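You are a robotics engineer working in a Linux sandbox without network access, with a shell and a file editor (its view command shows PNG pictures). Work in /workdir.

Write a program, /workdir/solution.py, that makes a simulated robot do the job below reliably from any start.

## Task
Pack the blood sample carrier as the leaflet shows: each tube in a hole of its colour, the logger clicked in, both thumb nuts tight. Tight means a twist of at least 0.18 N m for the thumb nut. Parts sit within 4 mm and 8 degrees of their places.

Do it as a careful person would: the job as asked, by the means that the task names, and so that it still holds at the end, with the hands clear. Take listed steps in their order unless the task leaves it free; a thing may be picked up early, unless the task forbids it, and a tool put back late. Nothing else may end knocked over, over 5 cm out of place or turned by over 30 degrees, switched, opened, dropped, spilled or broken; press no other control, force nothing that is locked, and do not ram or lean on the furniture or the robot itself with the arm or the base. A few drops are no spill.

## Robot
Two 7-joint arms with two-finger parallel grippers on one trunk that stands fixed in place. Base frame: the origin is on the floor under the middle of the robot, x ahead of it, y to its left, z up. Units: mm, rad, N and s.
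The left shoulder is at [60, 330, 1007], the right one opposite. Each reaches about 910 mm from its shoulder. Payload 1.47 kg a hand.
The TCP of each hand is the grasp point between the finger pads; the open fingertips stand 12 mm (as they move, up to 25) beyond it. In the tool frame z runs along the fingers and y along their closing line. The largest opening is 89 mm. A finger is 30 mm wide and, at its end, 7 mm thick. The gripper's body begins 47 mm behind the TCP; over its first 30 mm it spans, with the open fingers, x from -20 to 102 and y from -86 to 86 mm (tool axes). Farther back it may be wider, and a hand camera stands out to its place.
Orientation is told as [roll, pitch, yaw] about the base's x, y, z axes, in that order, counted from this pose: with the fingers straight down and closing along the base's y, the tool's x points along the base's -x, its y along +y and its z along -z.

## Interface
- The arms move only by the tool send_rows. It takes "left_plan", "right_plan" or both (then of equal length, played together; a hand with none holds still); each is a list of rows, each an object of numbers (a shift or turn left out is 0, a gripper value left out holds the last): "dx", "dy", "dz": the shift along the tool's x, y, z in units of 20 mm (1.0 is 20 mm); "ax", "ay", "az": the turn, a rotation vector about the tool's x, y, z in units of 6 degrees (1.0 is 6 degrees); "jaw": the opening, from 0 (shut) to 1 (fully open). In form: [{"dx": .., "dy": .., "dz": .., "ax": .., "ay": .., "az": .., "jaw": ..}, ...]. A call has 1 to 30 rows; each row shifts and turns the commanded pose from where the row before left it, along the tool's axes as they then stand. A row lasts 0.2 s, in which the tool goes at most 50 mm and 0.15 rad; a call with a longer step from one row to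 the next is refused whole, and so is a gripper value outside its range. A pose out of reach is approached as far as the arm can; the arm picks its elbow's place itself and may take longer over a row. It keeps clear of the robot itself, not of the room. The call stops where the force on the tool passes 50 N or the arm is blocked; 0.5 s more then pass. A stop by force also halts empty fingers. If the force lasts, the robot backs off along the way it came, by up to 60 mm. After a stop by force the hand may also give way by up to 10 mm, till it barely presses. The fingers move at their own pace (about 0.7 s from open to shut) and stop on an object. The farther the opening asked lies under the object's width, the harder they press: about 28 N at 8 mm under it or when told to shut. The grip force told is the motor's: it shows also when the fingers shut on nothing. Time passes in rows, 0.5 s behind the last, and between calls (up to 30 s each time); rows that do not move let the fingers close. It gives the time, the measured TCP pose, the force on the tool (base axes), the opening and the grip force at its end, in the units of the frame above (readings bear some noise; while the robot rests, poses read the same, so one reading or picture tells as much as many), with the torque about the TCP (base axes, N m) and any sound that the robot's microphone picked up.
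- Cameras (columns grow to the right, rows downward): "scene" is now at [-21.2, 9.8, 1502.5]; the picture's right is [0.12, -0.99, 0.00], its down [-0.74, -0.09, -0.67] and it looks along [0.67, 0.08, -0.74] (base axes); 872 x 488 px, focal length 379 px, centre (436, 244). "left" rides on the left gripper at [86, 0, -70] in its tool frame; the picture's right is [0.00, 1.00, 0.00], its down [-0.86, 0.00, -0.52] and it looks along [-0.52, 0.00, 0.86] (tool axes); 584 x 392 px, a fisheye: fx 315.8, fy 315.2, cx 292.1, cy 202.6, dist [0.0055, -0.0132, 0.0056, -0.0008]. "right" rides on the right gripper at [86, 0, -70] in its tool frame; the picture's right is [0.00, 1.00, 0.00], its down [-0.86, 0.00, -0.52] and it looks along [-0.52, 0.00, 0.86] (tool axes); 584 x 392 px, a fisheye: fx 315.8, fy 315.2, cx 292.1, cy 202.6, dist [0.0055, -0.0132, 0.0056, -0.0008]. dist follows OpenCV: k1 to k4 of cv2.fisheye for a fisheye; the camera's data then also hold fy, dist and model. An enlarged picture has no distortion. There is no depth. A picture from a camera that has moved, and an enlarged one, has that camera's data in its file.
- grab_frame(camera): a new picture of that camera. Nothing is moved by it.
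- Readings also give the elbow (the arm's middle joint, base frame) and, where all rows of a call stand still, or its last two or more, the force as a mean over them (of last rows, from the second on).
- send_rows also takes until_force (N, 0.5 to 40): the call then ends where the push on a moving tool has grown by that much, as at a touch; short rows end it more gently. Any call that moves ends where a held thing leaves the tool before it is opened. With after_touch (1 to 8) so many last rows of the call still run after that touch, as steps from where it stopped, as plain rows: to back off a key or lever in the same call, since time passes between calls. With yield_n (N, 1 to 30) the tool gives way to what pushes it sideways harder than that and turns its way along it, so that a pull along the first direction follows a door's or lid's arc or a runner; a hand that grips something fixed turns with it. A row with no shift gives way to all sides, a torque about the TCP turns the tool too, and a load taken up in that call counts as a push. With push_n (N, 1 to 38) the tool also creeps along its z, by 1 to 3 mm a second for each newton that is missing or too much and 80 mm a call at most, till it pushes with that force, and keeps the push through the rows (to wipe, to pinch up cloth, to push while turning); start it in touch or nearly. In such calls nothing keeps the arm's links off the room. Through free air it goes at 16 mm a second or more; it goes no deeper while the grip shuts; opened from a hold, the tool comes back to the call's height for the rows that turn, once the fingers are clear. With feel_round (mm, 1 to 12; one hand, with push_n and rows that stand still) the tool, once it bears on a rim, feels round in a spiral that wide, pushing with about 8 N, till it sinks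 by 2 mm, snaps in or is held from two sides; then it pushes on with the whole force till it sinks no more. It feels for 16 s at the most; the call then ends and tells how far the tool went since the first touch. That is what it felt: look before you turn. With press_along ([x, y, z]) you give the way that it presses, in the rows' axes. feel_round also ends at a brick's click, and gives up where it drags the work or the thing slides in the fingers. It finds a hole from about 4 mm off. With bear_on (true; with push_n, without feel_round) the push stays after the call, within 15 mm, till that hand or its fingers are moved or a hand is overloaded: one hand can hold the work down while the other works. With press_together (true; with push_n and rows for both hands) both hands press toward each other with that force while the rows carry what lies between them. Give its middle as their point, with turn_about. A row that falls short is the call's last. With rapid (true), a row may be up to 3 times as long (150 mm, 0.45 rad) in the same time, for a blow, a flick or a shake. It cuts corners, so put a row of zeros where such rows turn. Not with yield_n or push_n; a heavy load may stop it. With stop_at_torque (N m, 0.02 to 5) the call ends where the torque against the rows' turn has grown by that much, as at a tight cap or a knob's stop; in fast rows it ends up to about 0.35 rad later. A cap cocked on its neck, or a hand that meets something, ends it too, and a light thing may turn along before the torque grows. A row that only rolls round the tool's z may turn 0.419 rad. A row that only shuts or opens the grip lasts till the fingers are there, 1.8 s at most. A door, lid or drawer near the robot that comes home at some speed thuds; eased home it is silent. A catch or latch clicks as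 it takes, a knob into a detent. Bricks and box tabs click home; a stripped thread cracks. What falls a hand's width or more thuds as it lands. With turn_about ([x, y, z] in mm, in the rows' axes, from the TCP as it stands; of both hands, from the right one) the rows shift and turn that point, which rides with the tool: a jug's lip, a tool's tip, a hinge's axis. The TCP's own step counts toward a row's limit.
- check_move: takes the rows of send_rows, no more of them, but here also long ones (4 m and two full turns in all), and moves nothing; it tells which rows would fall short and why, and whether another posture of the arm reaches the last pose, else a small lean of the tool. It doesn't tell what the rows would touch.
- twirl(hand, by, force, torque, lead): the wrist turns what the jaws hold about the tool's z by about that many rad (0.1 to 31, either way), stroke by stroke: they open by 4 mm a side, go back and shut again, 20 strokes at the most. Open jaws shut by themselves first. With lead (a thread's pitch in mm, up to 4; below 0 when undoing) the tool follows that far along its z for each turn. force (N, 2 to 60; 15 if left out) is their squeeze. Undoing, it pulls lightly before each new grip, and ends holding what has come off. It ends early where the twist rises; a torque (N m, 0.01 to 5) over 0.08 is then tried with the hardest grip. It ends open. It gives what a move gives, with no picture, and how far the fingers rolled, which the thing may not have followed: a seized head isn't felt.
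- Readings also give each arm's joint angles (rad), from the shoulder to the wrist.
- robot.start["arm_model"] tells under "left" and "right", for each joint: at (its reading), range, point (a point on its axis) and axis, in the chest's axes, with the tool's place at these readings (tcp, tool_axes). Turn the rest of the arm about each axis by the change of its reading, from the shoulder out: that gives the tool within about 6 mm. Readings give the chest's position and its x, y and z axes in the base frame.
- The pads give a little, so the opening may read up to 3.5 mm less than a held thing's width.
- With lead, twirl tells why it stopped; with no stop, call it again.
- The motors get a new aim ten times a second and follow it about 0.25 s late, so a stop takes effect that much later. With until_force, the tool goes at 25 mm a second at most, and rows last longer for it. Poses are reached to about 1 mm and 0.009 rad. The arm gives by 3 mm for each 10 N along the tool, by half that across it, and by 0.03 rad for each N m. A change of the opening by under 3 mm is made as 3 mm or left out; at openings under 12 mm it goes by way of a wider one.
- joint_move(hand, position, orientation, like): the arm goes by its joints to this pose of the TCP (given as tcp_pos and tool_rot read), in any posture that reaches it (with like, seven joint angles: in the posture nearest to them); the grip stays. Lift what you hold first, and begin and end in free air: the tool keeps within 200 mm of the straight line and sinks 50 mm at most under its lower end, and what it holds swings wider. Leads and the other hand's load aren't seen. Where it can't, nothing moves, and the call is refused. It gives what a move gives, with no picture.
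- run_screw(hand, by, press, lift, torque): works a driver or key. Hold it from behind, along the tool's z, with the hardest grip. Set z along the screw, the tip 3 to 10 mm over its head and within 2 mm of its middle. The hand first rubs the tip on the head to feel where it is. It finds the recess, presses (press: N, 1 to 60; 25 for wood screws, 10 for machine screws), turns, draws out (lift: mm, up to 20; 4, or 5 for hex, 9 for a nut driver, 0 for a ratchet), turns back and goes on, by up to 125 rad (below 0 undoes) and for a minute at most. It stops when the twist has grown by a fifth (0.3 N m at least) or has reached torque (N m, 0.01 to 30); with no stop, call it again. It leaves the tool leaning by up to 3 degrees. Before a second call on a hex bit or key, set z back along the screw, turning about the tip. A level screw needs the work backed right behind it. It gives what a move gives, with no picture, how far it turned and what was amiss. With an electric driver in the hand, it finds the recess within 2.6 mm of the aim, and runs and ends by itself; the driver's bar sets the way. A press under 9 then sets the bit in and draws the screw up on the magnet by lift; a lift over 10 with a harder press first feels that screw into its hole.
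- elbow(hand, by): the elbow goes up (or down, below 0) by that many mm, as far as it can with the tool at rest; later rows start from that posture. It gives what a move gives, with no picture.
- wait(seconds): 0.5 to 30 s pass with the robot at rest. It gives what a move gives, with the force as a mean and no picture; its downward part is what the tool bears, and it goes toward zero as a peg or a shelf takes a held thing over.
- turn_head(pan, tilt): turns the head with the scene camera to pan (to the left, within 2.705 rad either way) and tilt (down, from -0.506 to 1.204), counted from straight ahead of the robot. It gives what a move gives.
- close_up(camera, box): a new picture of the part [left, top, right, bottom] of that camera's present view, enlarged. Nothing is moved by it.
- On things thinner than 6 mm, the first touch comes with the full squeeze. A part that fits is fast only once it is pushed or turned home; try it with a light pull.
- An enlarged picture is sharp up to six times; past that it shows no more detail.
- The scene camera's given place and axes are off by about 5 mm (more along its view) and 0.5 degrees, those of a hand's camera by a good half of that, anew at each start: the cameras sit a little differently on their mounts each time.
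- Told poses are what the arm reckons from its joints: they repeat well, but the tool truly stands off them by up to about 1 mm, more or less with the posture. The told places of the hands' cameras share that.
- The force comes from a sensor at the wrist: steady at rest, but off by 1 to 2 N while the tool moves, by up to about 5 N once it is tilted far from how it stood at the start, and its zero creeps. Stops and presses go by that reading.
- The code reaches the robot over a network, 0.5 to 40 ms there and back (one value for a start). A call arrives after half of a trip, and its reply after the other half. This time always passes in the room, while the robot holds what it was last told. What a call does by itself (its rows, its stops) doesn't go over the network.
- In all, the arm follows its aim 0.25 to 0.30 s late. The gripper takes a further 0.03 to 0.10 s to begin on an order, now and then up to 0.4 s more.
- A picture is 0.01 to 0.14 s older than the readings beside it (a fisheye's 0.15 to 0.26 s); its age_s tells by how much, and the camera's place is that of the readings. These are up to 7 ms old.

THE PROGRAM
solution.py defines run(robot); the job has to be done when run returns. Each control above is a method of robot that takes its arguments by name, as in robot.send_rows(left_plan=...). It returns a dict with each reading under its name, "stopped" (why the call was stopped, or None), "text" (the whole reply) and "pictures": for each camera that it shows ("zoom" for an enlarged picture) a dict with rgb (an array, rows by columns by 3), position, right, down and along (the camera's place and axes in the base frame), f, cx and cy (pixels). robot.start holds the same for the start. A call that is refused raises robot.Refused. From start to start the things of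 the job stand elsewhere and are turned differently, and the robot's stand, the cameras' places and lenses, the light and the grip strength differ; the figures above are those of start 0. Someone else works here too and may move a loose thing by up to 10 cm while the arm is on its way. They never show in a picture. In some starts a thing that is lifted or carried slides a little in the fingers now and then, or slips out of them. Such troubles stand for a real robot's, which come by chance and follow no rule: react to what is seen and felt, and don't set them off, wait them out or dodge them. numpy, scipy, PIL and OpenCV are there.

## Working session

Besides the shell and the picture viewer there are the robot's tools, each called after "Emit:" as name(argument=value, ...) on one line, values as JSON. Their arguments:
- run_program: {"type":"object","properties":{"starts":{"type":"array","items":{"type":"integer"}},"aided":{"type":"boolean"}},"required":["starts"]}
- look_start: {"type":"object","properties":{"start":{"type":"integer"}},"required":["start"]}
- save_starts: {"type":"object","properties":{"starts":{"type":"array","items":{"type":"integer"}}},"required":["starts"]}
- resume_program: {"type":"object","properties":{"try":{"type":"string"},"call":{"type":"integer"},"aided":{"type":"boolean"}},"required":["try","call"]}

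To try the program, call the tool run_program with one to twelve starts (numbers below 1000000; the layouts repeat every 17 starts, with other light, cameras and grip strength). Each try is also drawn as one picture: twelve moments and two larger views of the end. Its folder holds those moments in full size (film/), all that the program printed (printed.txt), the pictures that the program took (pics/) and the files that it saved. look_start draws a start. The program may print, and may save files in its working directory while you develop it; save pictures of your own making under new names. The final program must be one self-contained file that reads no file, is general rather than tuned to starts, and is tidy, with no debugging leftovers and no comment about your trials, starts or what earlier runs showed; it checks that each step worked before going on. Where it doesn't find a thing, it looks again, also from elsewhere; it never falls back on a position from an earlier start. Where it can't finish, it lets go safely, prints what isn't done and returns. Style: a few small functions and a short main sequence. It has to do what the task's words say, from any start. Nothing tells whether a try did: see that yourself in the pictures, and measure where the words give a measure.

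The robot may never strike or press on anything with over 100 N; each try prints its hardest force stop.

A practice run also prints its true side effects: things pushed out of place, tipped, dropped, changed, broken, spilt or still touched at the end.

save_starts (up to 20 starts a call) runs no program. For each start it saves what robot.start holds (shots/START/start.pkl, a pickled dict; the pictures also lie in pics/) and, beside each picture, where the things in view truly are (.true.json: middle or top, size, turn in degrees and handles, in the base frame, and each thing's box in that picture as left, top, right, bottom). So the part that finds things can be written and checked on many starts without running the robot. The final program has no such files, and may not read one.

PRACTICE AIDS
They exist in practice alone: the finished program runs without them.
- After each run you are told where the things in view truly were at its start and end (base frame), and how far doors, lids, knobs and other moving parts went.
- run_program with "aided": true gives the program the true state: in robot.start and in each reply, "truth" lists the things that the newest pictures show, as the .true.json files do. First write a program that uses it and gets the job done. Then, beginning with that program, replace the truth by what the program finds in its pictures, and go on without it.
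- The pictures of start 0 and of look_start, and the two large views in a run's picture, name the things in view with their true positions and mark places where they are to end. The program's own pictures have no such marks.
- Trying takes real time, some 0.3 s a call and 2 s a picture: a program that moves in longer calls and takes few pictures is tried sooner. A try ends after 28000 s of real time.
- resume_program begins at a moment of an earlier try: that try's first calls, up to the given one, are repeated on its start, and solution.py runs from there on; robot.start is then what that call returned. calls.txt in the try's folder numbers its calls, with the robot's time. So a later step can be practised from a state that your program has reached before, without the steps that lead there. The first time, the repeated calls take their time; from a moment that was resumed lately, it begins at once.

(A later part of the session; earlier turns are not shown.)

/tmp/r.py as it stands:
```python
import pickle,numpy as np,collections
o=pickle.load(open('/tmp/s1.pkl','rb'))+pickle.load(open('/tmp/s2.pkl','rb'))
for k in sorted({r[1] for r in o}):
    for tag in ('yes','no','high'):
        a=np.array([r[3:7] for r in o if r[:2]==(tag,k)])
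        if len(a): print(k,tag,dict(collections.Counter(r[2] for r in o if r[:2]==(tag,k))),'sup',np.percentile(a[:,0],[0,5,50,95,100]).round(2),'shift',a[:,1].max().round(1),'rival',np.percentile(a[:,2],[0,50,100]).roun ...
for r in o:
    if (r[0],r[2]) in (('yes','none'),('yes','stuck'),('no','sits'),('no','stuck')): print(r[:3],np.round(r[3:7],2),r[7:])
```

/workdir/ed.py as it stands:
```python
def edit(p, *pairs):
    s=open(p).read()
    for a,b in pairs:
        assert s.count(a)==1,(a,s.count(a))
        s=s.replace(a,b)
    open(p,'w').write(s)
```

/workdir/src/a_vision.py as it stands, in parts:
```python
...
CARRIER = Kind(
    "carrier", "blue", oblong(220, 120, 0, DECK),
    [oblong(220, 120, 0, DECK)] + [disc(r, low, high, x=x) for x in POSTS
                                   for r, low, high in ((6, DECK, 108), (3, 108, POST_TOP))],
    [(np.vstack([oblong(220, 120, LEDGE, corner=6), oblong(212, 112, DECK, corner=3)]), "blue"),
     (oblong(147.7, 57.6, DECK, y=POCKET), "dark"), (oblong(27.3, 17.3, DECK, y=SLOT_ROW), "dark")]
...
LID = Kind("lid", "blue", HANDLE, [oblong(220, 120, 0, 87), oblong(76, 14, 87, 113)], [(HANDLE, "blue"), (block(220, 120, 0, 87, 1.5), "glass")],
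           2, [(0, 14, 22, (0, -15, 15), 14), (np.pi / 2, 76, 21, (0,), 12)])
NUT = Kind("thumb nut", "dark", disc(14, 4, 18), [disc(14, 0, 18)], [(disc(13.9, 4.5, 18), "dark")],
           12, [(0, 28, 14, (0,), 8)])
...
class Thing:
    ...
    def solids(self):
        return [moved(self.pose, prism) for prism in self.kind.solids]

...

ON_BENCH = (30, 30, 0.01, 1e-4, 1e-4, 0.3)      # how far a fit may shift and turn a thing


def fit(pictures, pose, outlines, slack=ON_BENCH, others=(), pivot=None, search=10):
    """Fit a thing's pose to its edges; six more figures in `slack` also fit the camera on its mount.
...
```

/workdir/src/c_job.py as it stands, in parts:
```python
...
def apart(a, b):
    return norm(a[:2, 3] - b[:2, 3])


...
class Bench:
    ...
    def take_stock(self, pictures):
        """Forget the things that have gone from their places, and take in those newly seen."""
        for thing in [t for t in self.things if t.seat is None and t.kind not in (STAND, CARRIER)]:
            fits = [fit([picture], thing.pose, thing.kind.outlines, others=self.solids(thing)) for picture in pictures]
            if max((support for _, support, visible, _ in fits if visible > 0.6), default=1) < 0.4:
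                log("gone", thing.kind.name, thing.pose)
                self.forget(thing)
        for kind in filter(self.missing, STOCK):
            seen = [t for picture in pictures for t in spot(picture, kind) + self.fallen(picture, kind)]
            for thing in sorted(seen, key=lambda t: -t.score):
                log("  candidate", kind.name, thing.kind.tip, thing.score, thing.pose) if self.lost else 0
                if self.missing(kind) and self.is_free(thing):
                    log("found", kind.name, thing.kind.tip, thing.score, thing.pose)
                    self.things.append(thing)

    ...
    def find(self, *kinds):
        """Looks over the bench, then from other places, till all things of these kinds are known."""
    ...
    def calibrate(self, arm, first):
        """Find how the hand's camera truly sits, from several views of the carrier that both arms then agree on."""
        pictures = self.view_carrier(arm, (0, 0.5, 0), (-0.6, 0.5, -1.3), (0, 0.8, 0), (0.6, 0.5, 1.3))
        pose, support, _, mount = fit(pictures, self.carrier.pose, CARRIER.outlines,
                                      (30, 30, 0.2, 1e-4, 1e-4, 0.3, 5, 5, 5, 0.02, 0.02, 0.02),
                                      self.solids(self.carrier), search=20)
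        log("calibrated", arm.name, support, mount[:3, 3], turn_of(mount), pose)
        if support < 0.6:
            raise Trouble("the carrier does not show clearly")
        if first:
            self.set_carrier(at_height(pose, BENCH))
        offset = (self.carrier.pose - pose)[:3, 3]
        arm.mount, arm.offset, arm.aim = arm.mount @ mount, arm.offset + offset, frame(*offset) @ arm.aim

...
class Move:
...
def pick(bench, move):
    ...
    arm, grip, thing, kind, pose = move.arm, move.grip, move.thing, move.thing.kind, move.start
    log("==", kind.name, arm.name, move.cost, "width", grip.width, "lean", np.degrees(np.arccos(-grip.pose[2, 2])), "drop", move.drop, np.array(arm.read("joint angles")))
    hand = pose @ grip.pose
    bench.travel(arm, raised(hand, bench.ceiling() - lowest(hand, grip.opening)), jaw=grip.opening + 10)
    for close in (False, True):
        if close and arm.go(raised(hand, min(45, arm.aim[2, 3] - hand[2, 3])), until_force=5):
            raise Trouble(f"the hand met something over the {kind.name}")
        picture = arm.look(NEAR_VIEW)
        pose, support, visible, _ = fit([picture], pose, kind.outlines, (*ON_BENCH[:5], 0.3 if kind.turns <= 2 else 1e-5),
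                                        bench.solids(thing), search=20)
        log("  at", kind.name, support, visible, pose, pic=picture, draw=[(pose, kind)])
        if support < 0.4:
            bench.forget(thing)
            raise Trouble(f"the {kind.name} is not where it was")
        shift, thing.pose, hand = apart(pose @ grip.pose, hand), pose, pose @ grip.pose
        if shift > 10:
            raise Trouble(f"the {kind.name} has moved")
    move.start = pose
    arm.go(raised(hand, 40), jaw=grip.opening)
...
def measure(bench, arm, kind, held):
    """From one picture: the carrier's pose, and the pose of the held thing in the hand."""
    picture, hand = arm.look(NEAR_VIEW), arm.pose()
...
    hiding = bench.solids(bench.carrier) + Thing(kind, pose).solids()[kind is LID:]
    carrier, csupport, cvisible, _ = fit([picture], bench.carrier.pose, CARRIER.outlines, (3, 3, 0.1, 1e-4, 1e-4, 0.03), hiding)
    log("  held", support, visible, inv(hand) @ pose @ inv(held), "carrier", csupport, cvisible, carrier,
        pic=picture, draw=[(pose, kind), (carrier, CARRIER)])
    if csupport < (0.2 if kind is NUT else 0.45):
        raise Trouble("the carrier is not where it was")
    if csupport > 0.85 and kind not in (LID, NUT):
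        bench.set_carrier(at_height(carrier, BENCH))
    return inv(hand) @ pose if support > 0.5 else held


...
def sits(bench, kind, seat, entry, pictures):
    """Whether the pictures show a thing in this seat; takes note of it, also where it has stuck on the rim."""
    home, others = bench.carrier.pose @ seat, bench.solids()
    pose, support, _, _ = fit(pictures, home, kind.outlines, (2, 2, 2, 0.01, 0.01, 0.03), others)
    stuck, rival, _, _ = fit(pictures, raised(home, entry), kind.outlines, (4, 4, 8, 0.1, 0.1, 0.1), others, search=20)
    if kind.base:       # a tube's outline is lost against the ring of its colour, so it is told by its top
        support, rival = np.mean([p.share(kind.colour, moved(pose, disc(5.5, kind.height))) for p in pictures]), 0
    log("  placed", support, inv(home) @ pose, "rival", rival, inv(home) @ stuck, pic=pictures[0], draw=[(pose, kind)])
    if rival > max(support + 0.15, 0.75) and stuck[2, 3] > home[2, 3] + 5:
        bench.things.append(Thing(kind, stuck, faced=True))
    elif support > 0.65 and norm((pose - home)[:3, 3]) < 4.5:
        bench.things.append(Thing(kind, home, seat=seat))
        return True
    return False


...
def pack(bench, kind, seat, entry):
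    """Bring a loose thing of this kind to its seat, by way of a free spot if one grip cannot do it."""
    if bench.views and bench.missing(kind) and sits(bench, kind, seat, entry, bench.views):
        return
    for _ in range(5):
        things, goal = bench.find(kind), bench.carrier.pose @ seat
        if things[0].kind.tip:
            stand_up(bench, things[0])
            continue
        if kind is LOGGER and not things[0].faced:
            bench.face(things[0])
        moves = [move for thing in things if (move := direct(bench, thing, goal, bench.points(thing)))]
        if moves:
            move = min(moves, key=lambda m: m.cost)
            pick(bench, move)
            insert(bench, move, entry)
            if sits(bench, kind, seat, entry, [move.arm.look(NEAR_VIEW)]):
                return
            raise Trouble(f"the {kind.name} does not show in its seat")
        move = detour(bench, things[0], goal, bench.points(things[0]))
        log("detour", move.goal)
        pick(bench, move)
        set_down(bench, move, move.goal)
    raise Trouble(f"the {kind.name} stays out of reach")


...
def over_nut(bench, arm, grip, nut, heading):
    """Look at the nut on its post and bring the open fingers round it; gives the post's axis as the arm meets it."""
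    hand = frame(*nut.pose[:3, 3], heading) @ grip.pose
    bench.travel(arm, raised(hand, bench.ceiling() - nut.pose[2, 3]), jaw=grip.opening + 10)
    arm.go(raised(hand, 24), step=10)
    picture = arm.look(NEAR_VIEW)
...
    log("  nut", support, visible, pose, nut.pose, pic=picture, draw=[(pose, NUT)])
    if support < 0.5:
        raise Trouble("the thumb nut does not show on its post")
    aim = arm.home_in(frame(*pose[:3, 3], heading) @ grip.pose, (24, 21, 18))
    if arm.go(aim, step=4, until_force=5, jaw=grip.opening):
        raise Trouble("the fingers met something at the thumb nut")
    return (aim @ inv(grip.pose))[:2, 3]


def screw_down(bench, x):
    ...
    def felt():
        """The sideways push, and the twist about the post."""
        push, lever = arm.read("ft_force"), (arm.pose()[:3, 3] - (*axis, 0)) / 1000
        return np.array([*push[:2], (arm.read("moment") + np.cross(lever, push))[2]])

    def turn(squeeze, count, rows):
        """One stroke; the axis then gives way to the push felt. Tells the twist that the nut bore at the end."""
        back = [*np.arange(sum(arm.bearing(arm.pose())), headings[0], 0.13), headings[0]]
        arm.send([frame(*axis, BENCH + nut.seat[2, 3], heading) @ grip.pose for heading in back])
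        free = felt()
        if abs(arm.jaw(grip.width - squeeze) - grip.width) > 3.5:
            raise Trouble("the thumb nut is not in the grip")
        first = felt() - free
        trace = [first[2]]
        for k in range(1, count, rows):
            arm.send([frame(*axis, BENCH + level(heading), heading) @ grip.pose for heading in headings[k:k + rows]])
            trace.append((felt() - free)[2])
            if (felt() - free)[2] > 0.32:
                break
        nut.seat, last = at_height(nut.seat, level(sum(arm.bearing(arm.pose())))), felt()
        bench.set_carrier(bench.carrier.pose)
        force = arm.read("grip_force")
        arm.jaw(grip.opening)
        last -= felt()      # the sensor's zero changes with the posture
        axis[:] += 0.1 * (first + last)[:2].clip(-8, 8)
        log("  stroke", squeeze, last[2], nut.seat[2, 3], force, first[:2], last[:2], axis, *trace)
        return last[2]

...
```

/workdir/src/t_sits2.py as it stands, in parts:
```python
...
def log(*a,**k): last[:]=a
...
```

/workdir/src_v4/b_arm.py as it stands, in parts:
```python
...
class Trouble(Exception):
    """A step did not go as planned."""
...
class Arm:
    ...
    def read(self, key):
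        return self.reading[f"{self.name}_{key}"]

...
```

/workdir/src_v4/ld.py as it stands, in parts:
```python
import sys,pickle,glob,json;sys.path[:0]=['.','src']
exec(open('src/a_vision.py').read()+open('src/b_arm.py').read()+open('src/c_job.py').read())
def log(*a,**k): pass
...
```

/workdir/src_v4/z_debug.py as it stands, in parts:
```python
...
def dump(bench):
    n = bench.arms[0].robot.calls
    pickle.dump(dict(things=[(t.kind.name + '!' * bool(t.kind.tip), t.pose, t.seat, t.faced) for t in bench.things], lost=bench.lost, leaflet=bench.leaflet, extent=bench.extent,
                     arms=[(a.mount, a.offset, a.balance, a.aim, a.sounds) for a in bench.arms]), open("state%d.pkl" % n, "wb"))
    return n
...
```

```bash
cd /workdir && python3 - <<'E'
from ed import edit
edit('src/c_job.py',
('''    log("  placed", support, inv(home) @ pose, "rival", rival, inv(home) @ stuck, pic=pictures[0], draw=[(pose, kind)])
''','''    log("  placed", support, inv(home) @ pose, "rival", rival, inv(home) @ stuck, pic=pictures[0], draw=[(pose, kind)])
    support *= norm((pose - home)[:3, 3]) < 4.5
'''),
("    elif support > 0.65 and norm((pose - home)[:3, 3]) < 4.5:\n","    elif support > 0.65:\n"))
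E
cat dropt.py resume.py spy.txt; (python3 src/t_sits2.py /tmp/s1.pkl $(cd runs; ls -d 056_*) &  python3 src/t_sits2.py /tmp/s2.pkl $(cd runs; ls -d 045_*) ; wait); python3 /tmp/r.py | grep -v "tube"
```

```text
# python3 dropt.py RUN CALL FIRST_STEP N_STEPS 'python code run first'
import sys,base64,os
run,call,first,n=sys.argv[1],int(sys.argv[2]),int(sys.argv[3]),int(sys.argv[4])
blob=base64.b64encode(open(f'runs/{run}/state{call}.pkl','rb').read())
code=''.join('    '+l+'\n' for l in sys.argv[5].split('\n'))
open('src/y_test.py','w').write(f'''
def fumble(bench, kind, turn, height=15, which=0, to=None):
    thing = bench.loose(kind)[which]; pts = bench.points(thing)
    starts = stances(bench, kind, thing.pose, pts, product(bench.arms, grips(kind)))
    move = best_move(thing, starts, starts); pick(bench, move); arm = move.arm
    pose = arm.aim @ move.held
    if to is not None: pose = frame(to[0] - pose[0, 3], to[1] - pose[1, 3]) @ pose; arm.go(pose @ inv(move.held))
    pose = pose @ motion([0, 0, 0, *turn]); pose = raised(pose, BENCH + height - moved(pose, kind.skin)[:, 2].min())
    arm.go(at_height(pose, arm.aim[2, 3]) @ inv(move.held)); arm.go(pose @ inv(move.held), step=10)
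    arm.jaw(move.grip.opening); arm.go(arm.aim @ frame(z=-40), step=5); bench.carrying = None; arm.load = np.zeros((0, 3)); bench.rise(arm)

def topple(bench, kind, side, which=0, angle=None, lift=0):
    thing = bench.loose(kind)[which]; half = dict(rack=28, logger=8).get(kind.name, 10); angle = angle or (1.02 if kind is RACK else 0.5)
    goal = thing.pose @ frame(0, side * half) @ motion([0, 0, 0, -side * angle, 0, 0]) @ frame(0, -side * half)
    pts = bench.points(thing); goal = raised(goal, lift)
    ways = [w for w in product(bench.arms, grips(kind)) if kind is RACK or w[1].width > 22]
    st = dict((w, (0, thing.pose, 0)) for w in ways if w[0].strain(at_height(thing.pose, 876) @ w[1].pose) < 9 and clearance(thing.pose @ w[1].pose, w[1].opening, pts) > 3)
    en = dict((w, (0, goal, 0)) for w in st if w[0].stretch(at_height(goal, 876) @ w[1].pose) < 630 and clearance(goal @ w[1].pose, w[1].opening, pts) > 3 and lowest(goal @ w[1].pose, w[1].width) > 730)
    move = best_move(thing, st, en); log("topple", move.cost); pick(bench, move); set_down(bench, move, goal); bench.things.remove(thing)

def run(robot):
    bench = restore(_Counting(robot), {blob!r}, {call})
{code}
    for step in list(steps())[{first}:][:{n}]:
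        if not attempt(bench, *step): break
    for arm in bench.arms: bench.park(arm)
''')
os.system('sh build.sh test')
# python3 resume.py RUN CALL FIRST_STEP [N_STEPS]
import sys,base64,os
run,call,first=sys.argv[1],int(sys.argv[2]),int(sys.argv[3]); n=int(sys.argv[4]) if sys.argv[4:] else 99
blob=base64.b64encode(open(f'runs/{run}/state{call}.pkl','rb').read())
open('src/y_test.py','w').write(f'''
def run(robot):
    bench = restore(_Counting(robot), {blob!r}, {call})
    for step in list(steps())[{first}:][:{n}]:
        if not attempt(bench, *step): break
    for arm in bench.arms: bench.park(arm)
''')
os.system('sh build.sh test')
old = Arm.send
def send(self, poses, jaw=None, **g):
    try: return old(self, poses, jaw, **g)
    finally:
        if self.reading["stopped"]:
            log("      s", len(poses), g, (self.pose() - poses[-1])[:3, 3], self.pose(), self.read("ft_force"), self.read("moment"), self.read("width"), self.read("joint angles"), (self.reading["stopped"] or "")[:250])
            for t in bench.things + [None]:
                pts = bench.leaflet if t is None else t.points()
                gap = clearance(self.pose(), self.read("width"), pts)
                if gap < 20:
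                    k = np.argmin([clearance(self.pose(), self.read("width"), p[None]) for p in pts])
                    log("        near", t.kind.name if t else "leaflet", gap, moved(inv(self.pose()), pts[k]), pts[k])
Arm.send = send
cool pack yes {'sits': 46} sup [0.95 0.96 1.   1.   1.  ] shift 2.5 rival [0.27 0.99 1.  ]
cool pack no {'none': 92} sup [0.   0.   0.   0.39 0.51] shift 5.0 rival [0.   0.04 0.64]
cool pack high {'stuck': 46} sup [0.19 0.25 0.73 0.89 0.98] shift 19.2 rival [0.95 1.   1.  ]
lid yes {'sits': 22} sup [0.76 0.77 0.88 0.96 0.99] shift 3.0 rival [0.2  0.79 0.99]
lid no {'none': 45} sup [0.04 0.04 0.1  0.14 0.34] shift 6.9 rival [0.06 0.32 0.56]
lid high {'stuck': 21, 'none': 1} sup [0.13 0.15 0.25 0.67 0.67] shift 13.7 rival [0.75 0.88 0.99]
logger yes {'sits': 22} sup [0.9  0.93 0.99 1.   1.  ] shift 3.0 rival [0.95 1.   1.  ]
logger no {'none': 46} sup [0.   0.03 0.1  0.21 0.24] shift 5.0 rival [0.07 0.41 0.72]
logger high {'stuck': 22} sup [0.13 0.21 0.37 0.58 0.59] shift 2.1 rival [0.95 1.   1.  ]
rack yes {'sits': 23, 'stuck': 1} sup [0.65 0.99 1.   1.   1.  ] shift 3.8 rival [0.43 1.   1.  ]
rack high {'stuck': 24} sup [0.17 0.96 1.   1.   1.  ] shift 20.2 rival [0.98 1.   1.  ]
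thumb nut yes {'sits': 44} sup [0.84 0.86 0.96 1.   1.  ] shift 1.7 rival [0.87 0.97 1.  ]
thumb nut no {'none': 66} sup [0.   0.   0.04 0.22 0.57] shift 5.0 rival [0.  0.1 0.5]
thumb nut high {'stuck': 44} sup [0.2  0.31 0.93 0.98 0.98] shift 8.8 rival [0.87 0.97 1.  ]
('yes', 'rack', 'stuck') [0.65 3.78 1.   9.35] ('056_start137', 12)
```

```bash
cd /workdir && python3 - <<'E'
from ed import edit
edit('src/c_job.py',
("max(support + 0.15, 0.75)","max(support + 0.15, 0.8)"),
('''        things, goal = bench.find(kind), bench.carrier.pose @ seat
''','''        things, goal = bench.find(kind), bench.carrier.pose @ seat
        things = [thing for thing in things if apart(thing.pose, goal) < 20] or things      # one stuck on the rim first
'''))
E
python3 dropt.py 056_start137 105 2 3 'rack = [t for t in bench.things if t.kind is RACK][0]; bench.forget(rack)
log("sits", sits(bench, RACK, rack.seat, 20, [bench.arms[1].look(NEAR_VIEW)]))'
```

```text
(no output)
```

Emit:
resume_program(try="056_start137", call=105)

```text
start 137: the program ran to its end; ended at 251 s after 96 calls; force stops 0; side effects: none; picture: runs/057_start137/film.png
truly, at the start (base frame, mm): sample carrier middle [702.0, -89.0, 803.0], turned -95.0 degrees; white tube rack middle [598.0, 179.0, 761.0], turned -78.0 degrees; carrier lid middle [691.0, -401.0, 796.0], turned 109.0 degrees; purple sample tube middle [685.0, 120.0, 788.0], turned -90.0 degrees; purple sample tube middle [723.0, 80.0, 788.0], turned -90.0 degrees; red sample tube middle [685.0, 200.0, 788.0], turned -40.0 degrees; red sample tube middle [723.0, 160.0, 788.0], turned -40.0 degrees; yellow sample tube middle [685.0, 80.0, 788.0], turned -115.0 degrees; yellow sample tube middle [723.0, 200.0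, 788.0], turned -115.0 degrees; green sample tube middle [685.0, 160.0, 788.0], turned -65.0 degrees; green sample tube middle [723.0, 120.0, 788.0], turned -65.0 degrees; cool pack middle [562.0, -198.0, 784.0], turned -48.0 degrees; cool pack middle [555.0, -361.0, 784.0], turned 107.0 degrees; temperature logger middle [618.0, 59.0, 782.0], turned -79.0 degrees; thumb nut middle [797.0, 109.0, 749.0], turned 133.0 degrees; thumb nut middle [585.0, 2.0, 749.0], turned -46.0 degrees
truly, at the end (base frame, mm): sample carrier middle [702.0, -89.0, 803.0], turned -95.0 degrees; white tube rack middle [681.0, -87.0, 773.0], turned -95.0 degrees; carrier lid middle [691.0, -401.0, 796.0], turned 109.0 degrees; purple sample tube middle [699.0, -40.0, 802.0], turned -93.0 degrees; purple sample tube middle [671.0, -38.0, 802.0], turned -91.0 degrees; red sample tube middle [685.0, 200.0, 788.0], turned -40.0 degrees; red sample tube middle [723.0, 160.0, 788.0], turned -40.0 degrees; yellow sample tube middle [685.0, 80.0, 788.0], turned -115.0 degrees; yellow sample tube middle [723.0, 200.0, 788.0], turned -115.0 degrees; green sample tube middle [685.0, 160.0, 788.0], turned -65.0 degrees; green sample tube middle [723.0, 120.0, 788.0], turned -65.0 degrees; cool pack middle [562.0, -198.0, 784.0], turned -48.0 degrees; cool pack middle [555.0, -361.0, 784.0], turned 107.0 degrees; temperature logger middle [618.0, 59.0, 782.0], turned -79.0 degrees; thumb nut middle [797.0, 109.0, 749.0], turned 133.0 degrees; thumb nut middle [585.0, 2.0, 749.0], turned -46.0 degrees
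```

```bash
cd /workdir && cut -c1-180 runs/057_start137/log.txt | head -30
```

```text
  placed 0.64 <1.5 0.6 3.6|-0.0 1.6 -0.3> rival 1.00 <-4.1 0.3 9.5|-0.3 7.8 -0.2> #1
sits False 
##### put in the rack 107 
== rack right 2.69 width 56 lean 10.00 drop 0 [-0.1 0.7 0.4 1.4 0.2 0.9 -1.3] 
  at rack 1.00 1.00 <681.5 -83.2 761.5|6.2 6.1 -95.0> #2
  at rack 0.94 1.00 <681.5 -83.7 761.4|6.2 6.1 -95.1> #3
  gripped 56.00 27.70 <0.5 0.4 0.2|0.1 -0.0 0.2> 
  held 1.00 0.94 <0.7 0.8 -1.4|0.0 0.4 -0.0> carrier 0.95 0.36 <702.8 -89.1 740.2|-0.0 0.0 -95.1> #4
    gap [0.1 0.1 15.7] [0.006 -0.002 0.001] [0.0, 0.7, -0.9] 
    gap [0.4 0.2 0.9] [0.002 0.001 -0.000] [-0.9, 0.6, 3.5] 
  placed 1.00 <0.4 -0.2 -0.2|-0.1 -0.1 -0.0> rival 1.00 <0.5 -0.3 -0.2|-0.3 -0.1 -0.0> #5
##### put in a purple tube 137 
== purple tube left 2.34 width 16 lean 20.00 drop 0 [-0.1 0.0 -0.2 1.7 0.1 1.2 -0.4] 
  at purple tube 1.00 1.00 <684.8 119.7 746.0|-0.0 -0.0 -2.6> #6
  at purple tube 1.00 1.00 <684.8 120.1 746.0|-0.0 -0.0 -2.6> #7
  gripped 16.00 26.30 <-0.2 0.2 0.1|-0.3 0.0 0.2> 
  held 0.96 0.58 <-0.1 0.6 0.2|-0.1 0.2 -0.1> carrier 0.93 0.61 <702.1 -88.9 739.9|-0.0 0.0 -94.9> #8
    gap [0.1 -0.0 30.0] [0.002 0.001 0.001] [-0.1, -0.3, 0.2] 
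    gap [0.8 0.2 -0.2] [0.002 -0.001 0.001] [-0.4, 0.0, 3.0] 
  placed 1.00 <-0.7 0.0 -0.4|0.0 -0.1 -0.0> rival 0 <-3.6 -0.2 26.3|-0.5 3.6 -0.6> #9
##### put in a purple tube 169 
== purple tube left 2.41 width 16 lean 15.00 drop 0 [0.5 0.8 0.0 1.2 -0.2 0.9 0.6] 
  at purple tube 1.00 1.00 <722.7 79.9 746.0|-0.0 -0.0 -3.3> #10
  at purple tube 1.00 1.00 <722.7 80.0 746.0|-0.0 -0.0 -3.3> #11
  gripped 16.00 25.20 <-0.2 -0.1 -0.4|-0.3 -0.2 -0.1> 
  held 0.96 0.52 <0.2 0.5 0.2|-0.1 0.3 -0.0> carrier 0.98 0.71 <702.1 -89.1 740.0|-0.0 0.0 -94.9> #12
    gap [0.3 0.1 29.5] [-0.005 -0.005 0.006] [-0.3, 0.0, 0.2] 
    gap [1.2 -0.3 0.0] [-0.005 -0.007 0.006] [-0.8, 0.3, 3.0] 
  placed 1.00 <-0.5 0.0 -0.2|-0.0 -0.0 -0.0> rival 0 <-0.2 -1.0 35.6|2.4 -0.5 0.0> #13
```

```bash
cd /workdir && for f in runs/*/log.txt; do grep -H -B6 ">>.*left the tool" $f | grep "==\|>>\|gripped" | cut -c1-130; done; ls runs | wc -l
```

```text
runs/013_start12/log.txt-== rack left 2.79 width 56 lean 10.00 drop 0 
runs/013_start12/log.txt-  gripped 55.90 24.40 <0.2 0.5 0.2|0.0 -0.1 -0.0> 
runs/013_start12/log.txt:   >> 107.10 ['stopped in row 5 (left hand): the held thing left the tool; the commanded pose is now the 
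runs/015_start12/log.txt-== rack left 2.80 width 56 lean 10.00 drop 0 
runs/015_start12/log.txt-  gripped 55.90 24.10 <0.5 0.8 -0.3|0.3 -0.0 -0.2> 
runs/015_start12/log.txt:   >> 106.10 ['stopped in row 3 (left hand): the held thing left the tool; the commanded pose is now the 
runs/023_start27/log.txt:   >> 922.40 ['stopped in row 3 (left hand): the held thing left the tool; the commanded pose is now the 
runs/023_start27/log.txt:   >> 999.30 ['stopped in row 2 (left hand): the held thing left the tool; the commanded pose is now the 
runs/023_start27/log.txt:   >> 1049.90 ['stopped in row 1 (left hand): the held thing left the tool; the commanded pose is now the
runs/023_start27/log.txt:   >> 1075.80 ['stopped in row 10 (left hand): the held thing left the tool; the commanded pose is now th
runs/024_start36/log.txt-   >> 1569.10 ['stopped in row 3 (left hand): the torque grew by the amount asked; the commanded pose is 
runs/024_start36/log.txt-   >> 1574.30 ['stopped in row 3 (left hand): the torque grew by the amount asked; the commanded pose is 
runs/024_start36/log.txt:   >> 1579.40 ['stopped in row 1 (left hand): the held thing left the tool; the commanded pose is now the
runs/024_start49/log.txt-   >> 980.50 ['stopped in row 7 (left hand): the torque grew by the amount asked; the commanded pose is n
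runs/024_start49/log.txt:   >> 990.10 ['stopped in row 23 (left hand): the held thing left the tool; the commanded pose is now the
runs/040_start113/log.txt-== rack right 3.62 width 56 lean 15.00 drop 0 [0.5 0.1 -0.1 1.5 -0.1 1.2 0.4] 
runs/040_start113/log.txt-  gripped 56.10 22.30 <0.0 -0.1 -0.4|0.0 -0.1 -0.0> 
runs/040_start113/log.txt:   >> 122.70 ['stopped in row 3 (right hand): the held thing left the tool; the commanded pose is now th
runs/040_start119/log.txt-== rack left 3.54 width 56 lean 10.00 drop 0 [-0.1 0.0 -0.2 1.7 0.1 1.2 -0.4] 
runs/040_start119/log.txt-  gripped 56.00 25.70 <-0.5 -0.2 0.1|0.1 -0.1 0.0> 
runs/040_start119/log.txt:   >> 131.30 ['heard: thud', 'stopped in row 3 (left hand): the held thing left the tool; the commanded 
runs/045_start121/log.txt:   >> 622.30 ['stopped in row 2 (left hand): the held thing left the tool; the commanded pose is now the
runs/045_start130/log.txt-== purple tube left 2.36 width 16 lean 15.00 drop 0 [-0.2 0.1 -0.1 1.7 0.1 1.2 -0.4] 
runs/045_start130/log.txt-  gripped 16.00 26.20 <0.3 0.0 -0.4|-0.3 -0.0 0.1> 
runs/045_start130/log.txt:   >> 154.80 ['stopped in row 5 (left hand): the held thing left the tool; the commanded pose is now the
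runs/046_start121/log.txt-== logger left 3.28 width 16 lean 5.00 drop 0 [-0.8 0.0 0.5 1.7 0.1 1.2 -0.4] 
runs/046_start121/log.txt-  gripped 16.00 23.10 <0.1 0.4 -0.5|0.1 0.2 0.3> 
runs/046_start121/log.txt:   >> 539.00 ['stopped in row 4 (left hand): the held thing left the tool; the commanded pose is now the
runs/056_start140/log.txt-== cool pack right 2.08 width 64 lean 10.00 drop 0 [0.5 0.8 0.0 1.1 -0.1 0.9 0.5] 
runs/056_start140/log.txt-  gripped 64.00 24.80 <0.3 -0.1 -1.1|-0.1 -0.3 0.1> 
runs/056_start140/log.txt:   >> 529.90 ['stopped in row 5 (right hand): the held thing left the tool; the commanded pose is now th
116
```

```bash
cd /workdir && python3 - <<'E'
from ed import edit
edit('src/c_job.py',
('''        pose, support, visible, _ = fit([picture], pose, kind.outlines, (*ON_BENCH[:5], 0.3 if kind.turns <= 2 else 1e-5),
                                        bench.solids(thing), search=20)
        log("  at", kind.name, support, visible, pose,''','''        slack = (*ON_BENCH[:5], 0.3 if kind.turns <= 2 else 1e-5)
        pose, support, _, _ = fit([picture], pose, kind.outlines, slack, bench.solids(thing), search=20)
        log("  at", kind.name, support, pose,'''),
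('''    pose, support, visible, _ = fit([picture], hand @ held, kind.outlines, (1, 0.3, 1, 0.003, 0.02, 0.01), pivot=hand, search=20)
    hiding = bench.solids(bench.carrier) + Thing(kind, pose).solids()[kind is LID:]
    carrier, csupport, cvisible, _ = fit([picture], bench.carrier.pose, CARRIER.outlines, (3, 3, 0.1, 1e-4, 1e-4, 0.03), hiding)
    log("  held", support, visible, inv(hand) @ pose @ inv(held), "carrier", csupport, cvisible, carrier,
        pic=picture, draw=[(pose, kind), (carrier, CARRIER)])
    if csupport < (0.2 if kind is NUT else 0.45):
        raise Trouble("the carrier is not where it was")
    if csupport > 0.85 and kind not in (LID, NUT):
''','''    pose, support, _, _ = fit([picture], hand @ held, kind.outlines, IN_HAND, pivot=hand, search=20)
    hiding = bench.solids(bench.carrier) + Thing(kind, pose).solids()[kind is LID:]
    carrier, match, _, _ = fit([picture], bench.carrier.pose, CARRIER.outlines, IN_PLACE, hiding)
    log("  held", support, inv(hand) @ pose @ inv(held), "carrier", match, carrier,
        pic=picture, draw=[(pose, kind), (carrier, CARRIER)])
    if match < (0.2 if kind is NUT else 0.45):
        raise Trouble("the carrier is not where it was")
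    if match > 0.85 and kind not in (LID, NUT):
'''),
("kind.outlines, (2, 2, 2, 0.01, 0.01, 0.03), others)","kind.outlines, IN_SEAT, others)"),
("kind.outlines, (4, 4, 8, 0.1, 0.1, 0.1), others, search=20)","kind.outlines, ON_RIM, others, search=20)"),
('''    pose, support, visible, _ = fit([picture], nut.pose, NUT.outlines, (9, 9, 0.01, 1e-4, 1e-4, 1e-5), search=40)
    log("  nut", support, visible, pose,''','''    pose, support, _, _ = fit([picture], nut.pose, NUT.outlines, ON_POST, search=40)
    log("  nut", support, pose,'''),
('''        pose, support, _, mount = fit(pictures, self.carrier.pose, CARRIER.outlines,
                                      (30, 30, 0.2, 1e-4, 1e-4, 0.3, 5, 5, 5, 0.02, 0.02, 0.02),
                                      self.solids(self.carrier), search=20)
''','''        others = self.solids(self.carrier)
        pose, support, _, mount = fit(pictures, self.carrier.pose, CARRIER.outlines, WITH_CAMERA, others, search=20)
'''),
('''        trace = [first[2]]
''',''),
('''            trace.append((felt() - free)[2])
''',''),
('''        force = arm.read("grip_force")
''',''),
("nut.seat[2, 3], force, first[:2], last[:2], axis, *trace)","nut.seat[2, 3], first[:2], last[:2], axis)"),
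('''                log("  candidate", kind.name, thing.kind.tip, thing.score, thing.pose) if self.lost else 0
''',''),
)
edit('src/a_vision.py',
('''ON_BENCH = (30, 30, 0.01, 1e-4, 1e-4, 0.3)      # how far a fit may shift and turn a thing
''','''# How far a fit may shift a thing along its three axes and turn it about them.
ON_BENCH = (30, 30, 0.01, 1e-4, 1e-4, 0.3)
IN_PLACE = (3, 3, 0.1, 1e-4, 1e-4, 0.03)
IN_HAND = (1, 0.3, 1, 0.003, 0.02, 0.01)
IN_SEAT = (2, 2, 2, 0.01, 0.01, 0.03)
ON_RIM = (4, 4, 8, 0.1, 0.1, 0.1)
ON_POST = (9, 9, 0.01, 1e-4, 1e-4, 1e-5)
WITH_CAMERA = (30, 30, 0.2, 1e-4, 1e-4, 0.3) + (5, 5, 5, 0.02, 0.02, 0.02)
'''))
E
cat > strip.py <<'E'
# solution.py = sources without their log statements
import ast
s=''.join(open(f'src/{n}.py').read() for n in ('a_vision','b_arm','c_job')).rstrip()+'\n'
def islog(n): return isinstance(n,ast.Expr) and isinstance(n.value,ast.Call) and getattr(n.value.func,'id','')=='log'
drop=set()
for n in ast.walk(ast.parse(s)):
    if islog(n) or isinstance(n,ast.For) and all(map(islog,n.body)): drop|=set(range(n.lineno,n.end_lineno+1))
s=''.join(l for k,l in enumerate(s.splitlines(True),1) if k not in drop)
ast.parse(s); assert 'log(' not in s and 'dump(' not in s
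open('solution.py','w').write(s)
E
cat > build.sh <<'E'
cd /workdir; if [ "$1" = final ]; then python3 strip.py; else cat src/a_vision.py src/b_arm.py src/c_job.py src/z_debug.py > solution.py; fi; [ "$1" = test ] && cat src/y_test.py >> solution.py; true
E
sh build.sh final; wc solution.py; awk 'length>120{print FILENAME":"FNR": "length": "$0}' solution.py; python3 -m pyflakes solution.py 2>&1 | head
```

```text
 1173  7376 58278 solution.py
solution.py:165: 145: LID = Kind("lid", "blue", HANDLE, [oblong(220, 120, 0, 87), oblong(76, 14, 87, 113)], [(HANDLE, "blue"), (block(220, 120, 0, 87, 1.5), "glass")],
solution.py:335: 132:         overlap, pose = max((overlay(picture, blob, kind, frame(z=BENCH + kind.base, yaw=yaw)) for yaw in yaws), key=lambda m: m[0])
solution.py:593: 122:     on_line = max((abs(x - x[k] - slope * (y - y[k])) < 5 for k in range(len(x)) for slope in np.arange(-0.6, 0.6, 0.02)),
solution.py:667: 122:             thing.pose = min(thing.pose, thing.pose @ thing.kind.about_face, key=lambda p: apart(p, self.lost[kind.name]))
solution.py:756: 129:         for arm, side, askew, (flip, lean) in product(self.arms, (1, -1), (0, 0.4, -0.4, 0.8, -0.8), ((0, 0.9), (np.pi, -0.25))):
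solution.py:765: 121:             display, body = (picture.share("orange", moved(pose, np.array(list(product(range(-7, 8), [-8 * side], zs)))))
solution.py:809: 121:     for x, y, yaw in product(range(520, 760, 20), range(-400, 401, 20), np.arange(0, 2 * np.pi / kind.turns, np.pi / 4)):
solution.py:923: 128:     for k, (x, y) in enumerate(((0, 0), (0, 0), (0, 0), (1, 0), (-0.5, 0.9), (-0.5, -0.9), (-1.6, 0), (0.8, 1.4), (0.8, -1.4))):
python3.13: No module named pyflakes
```

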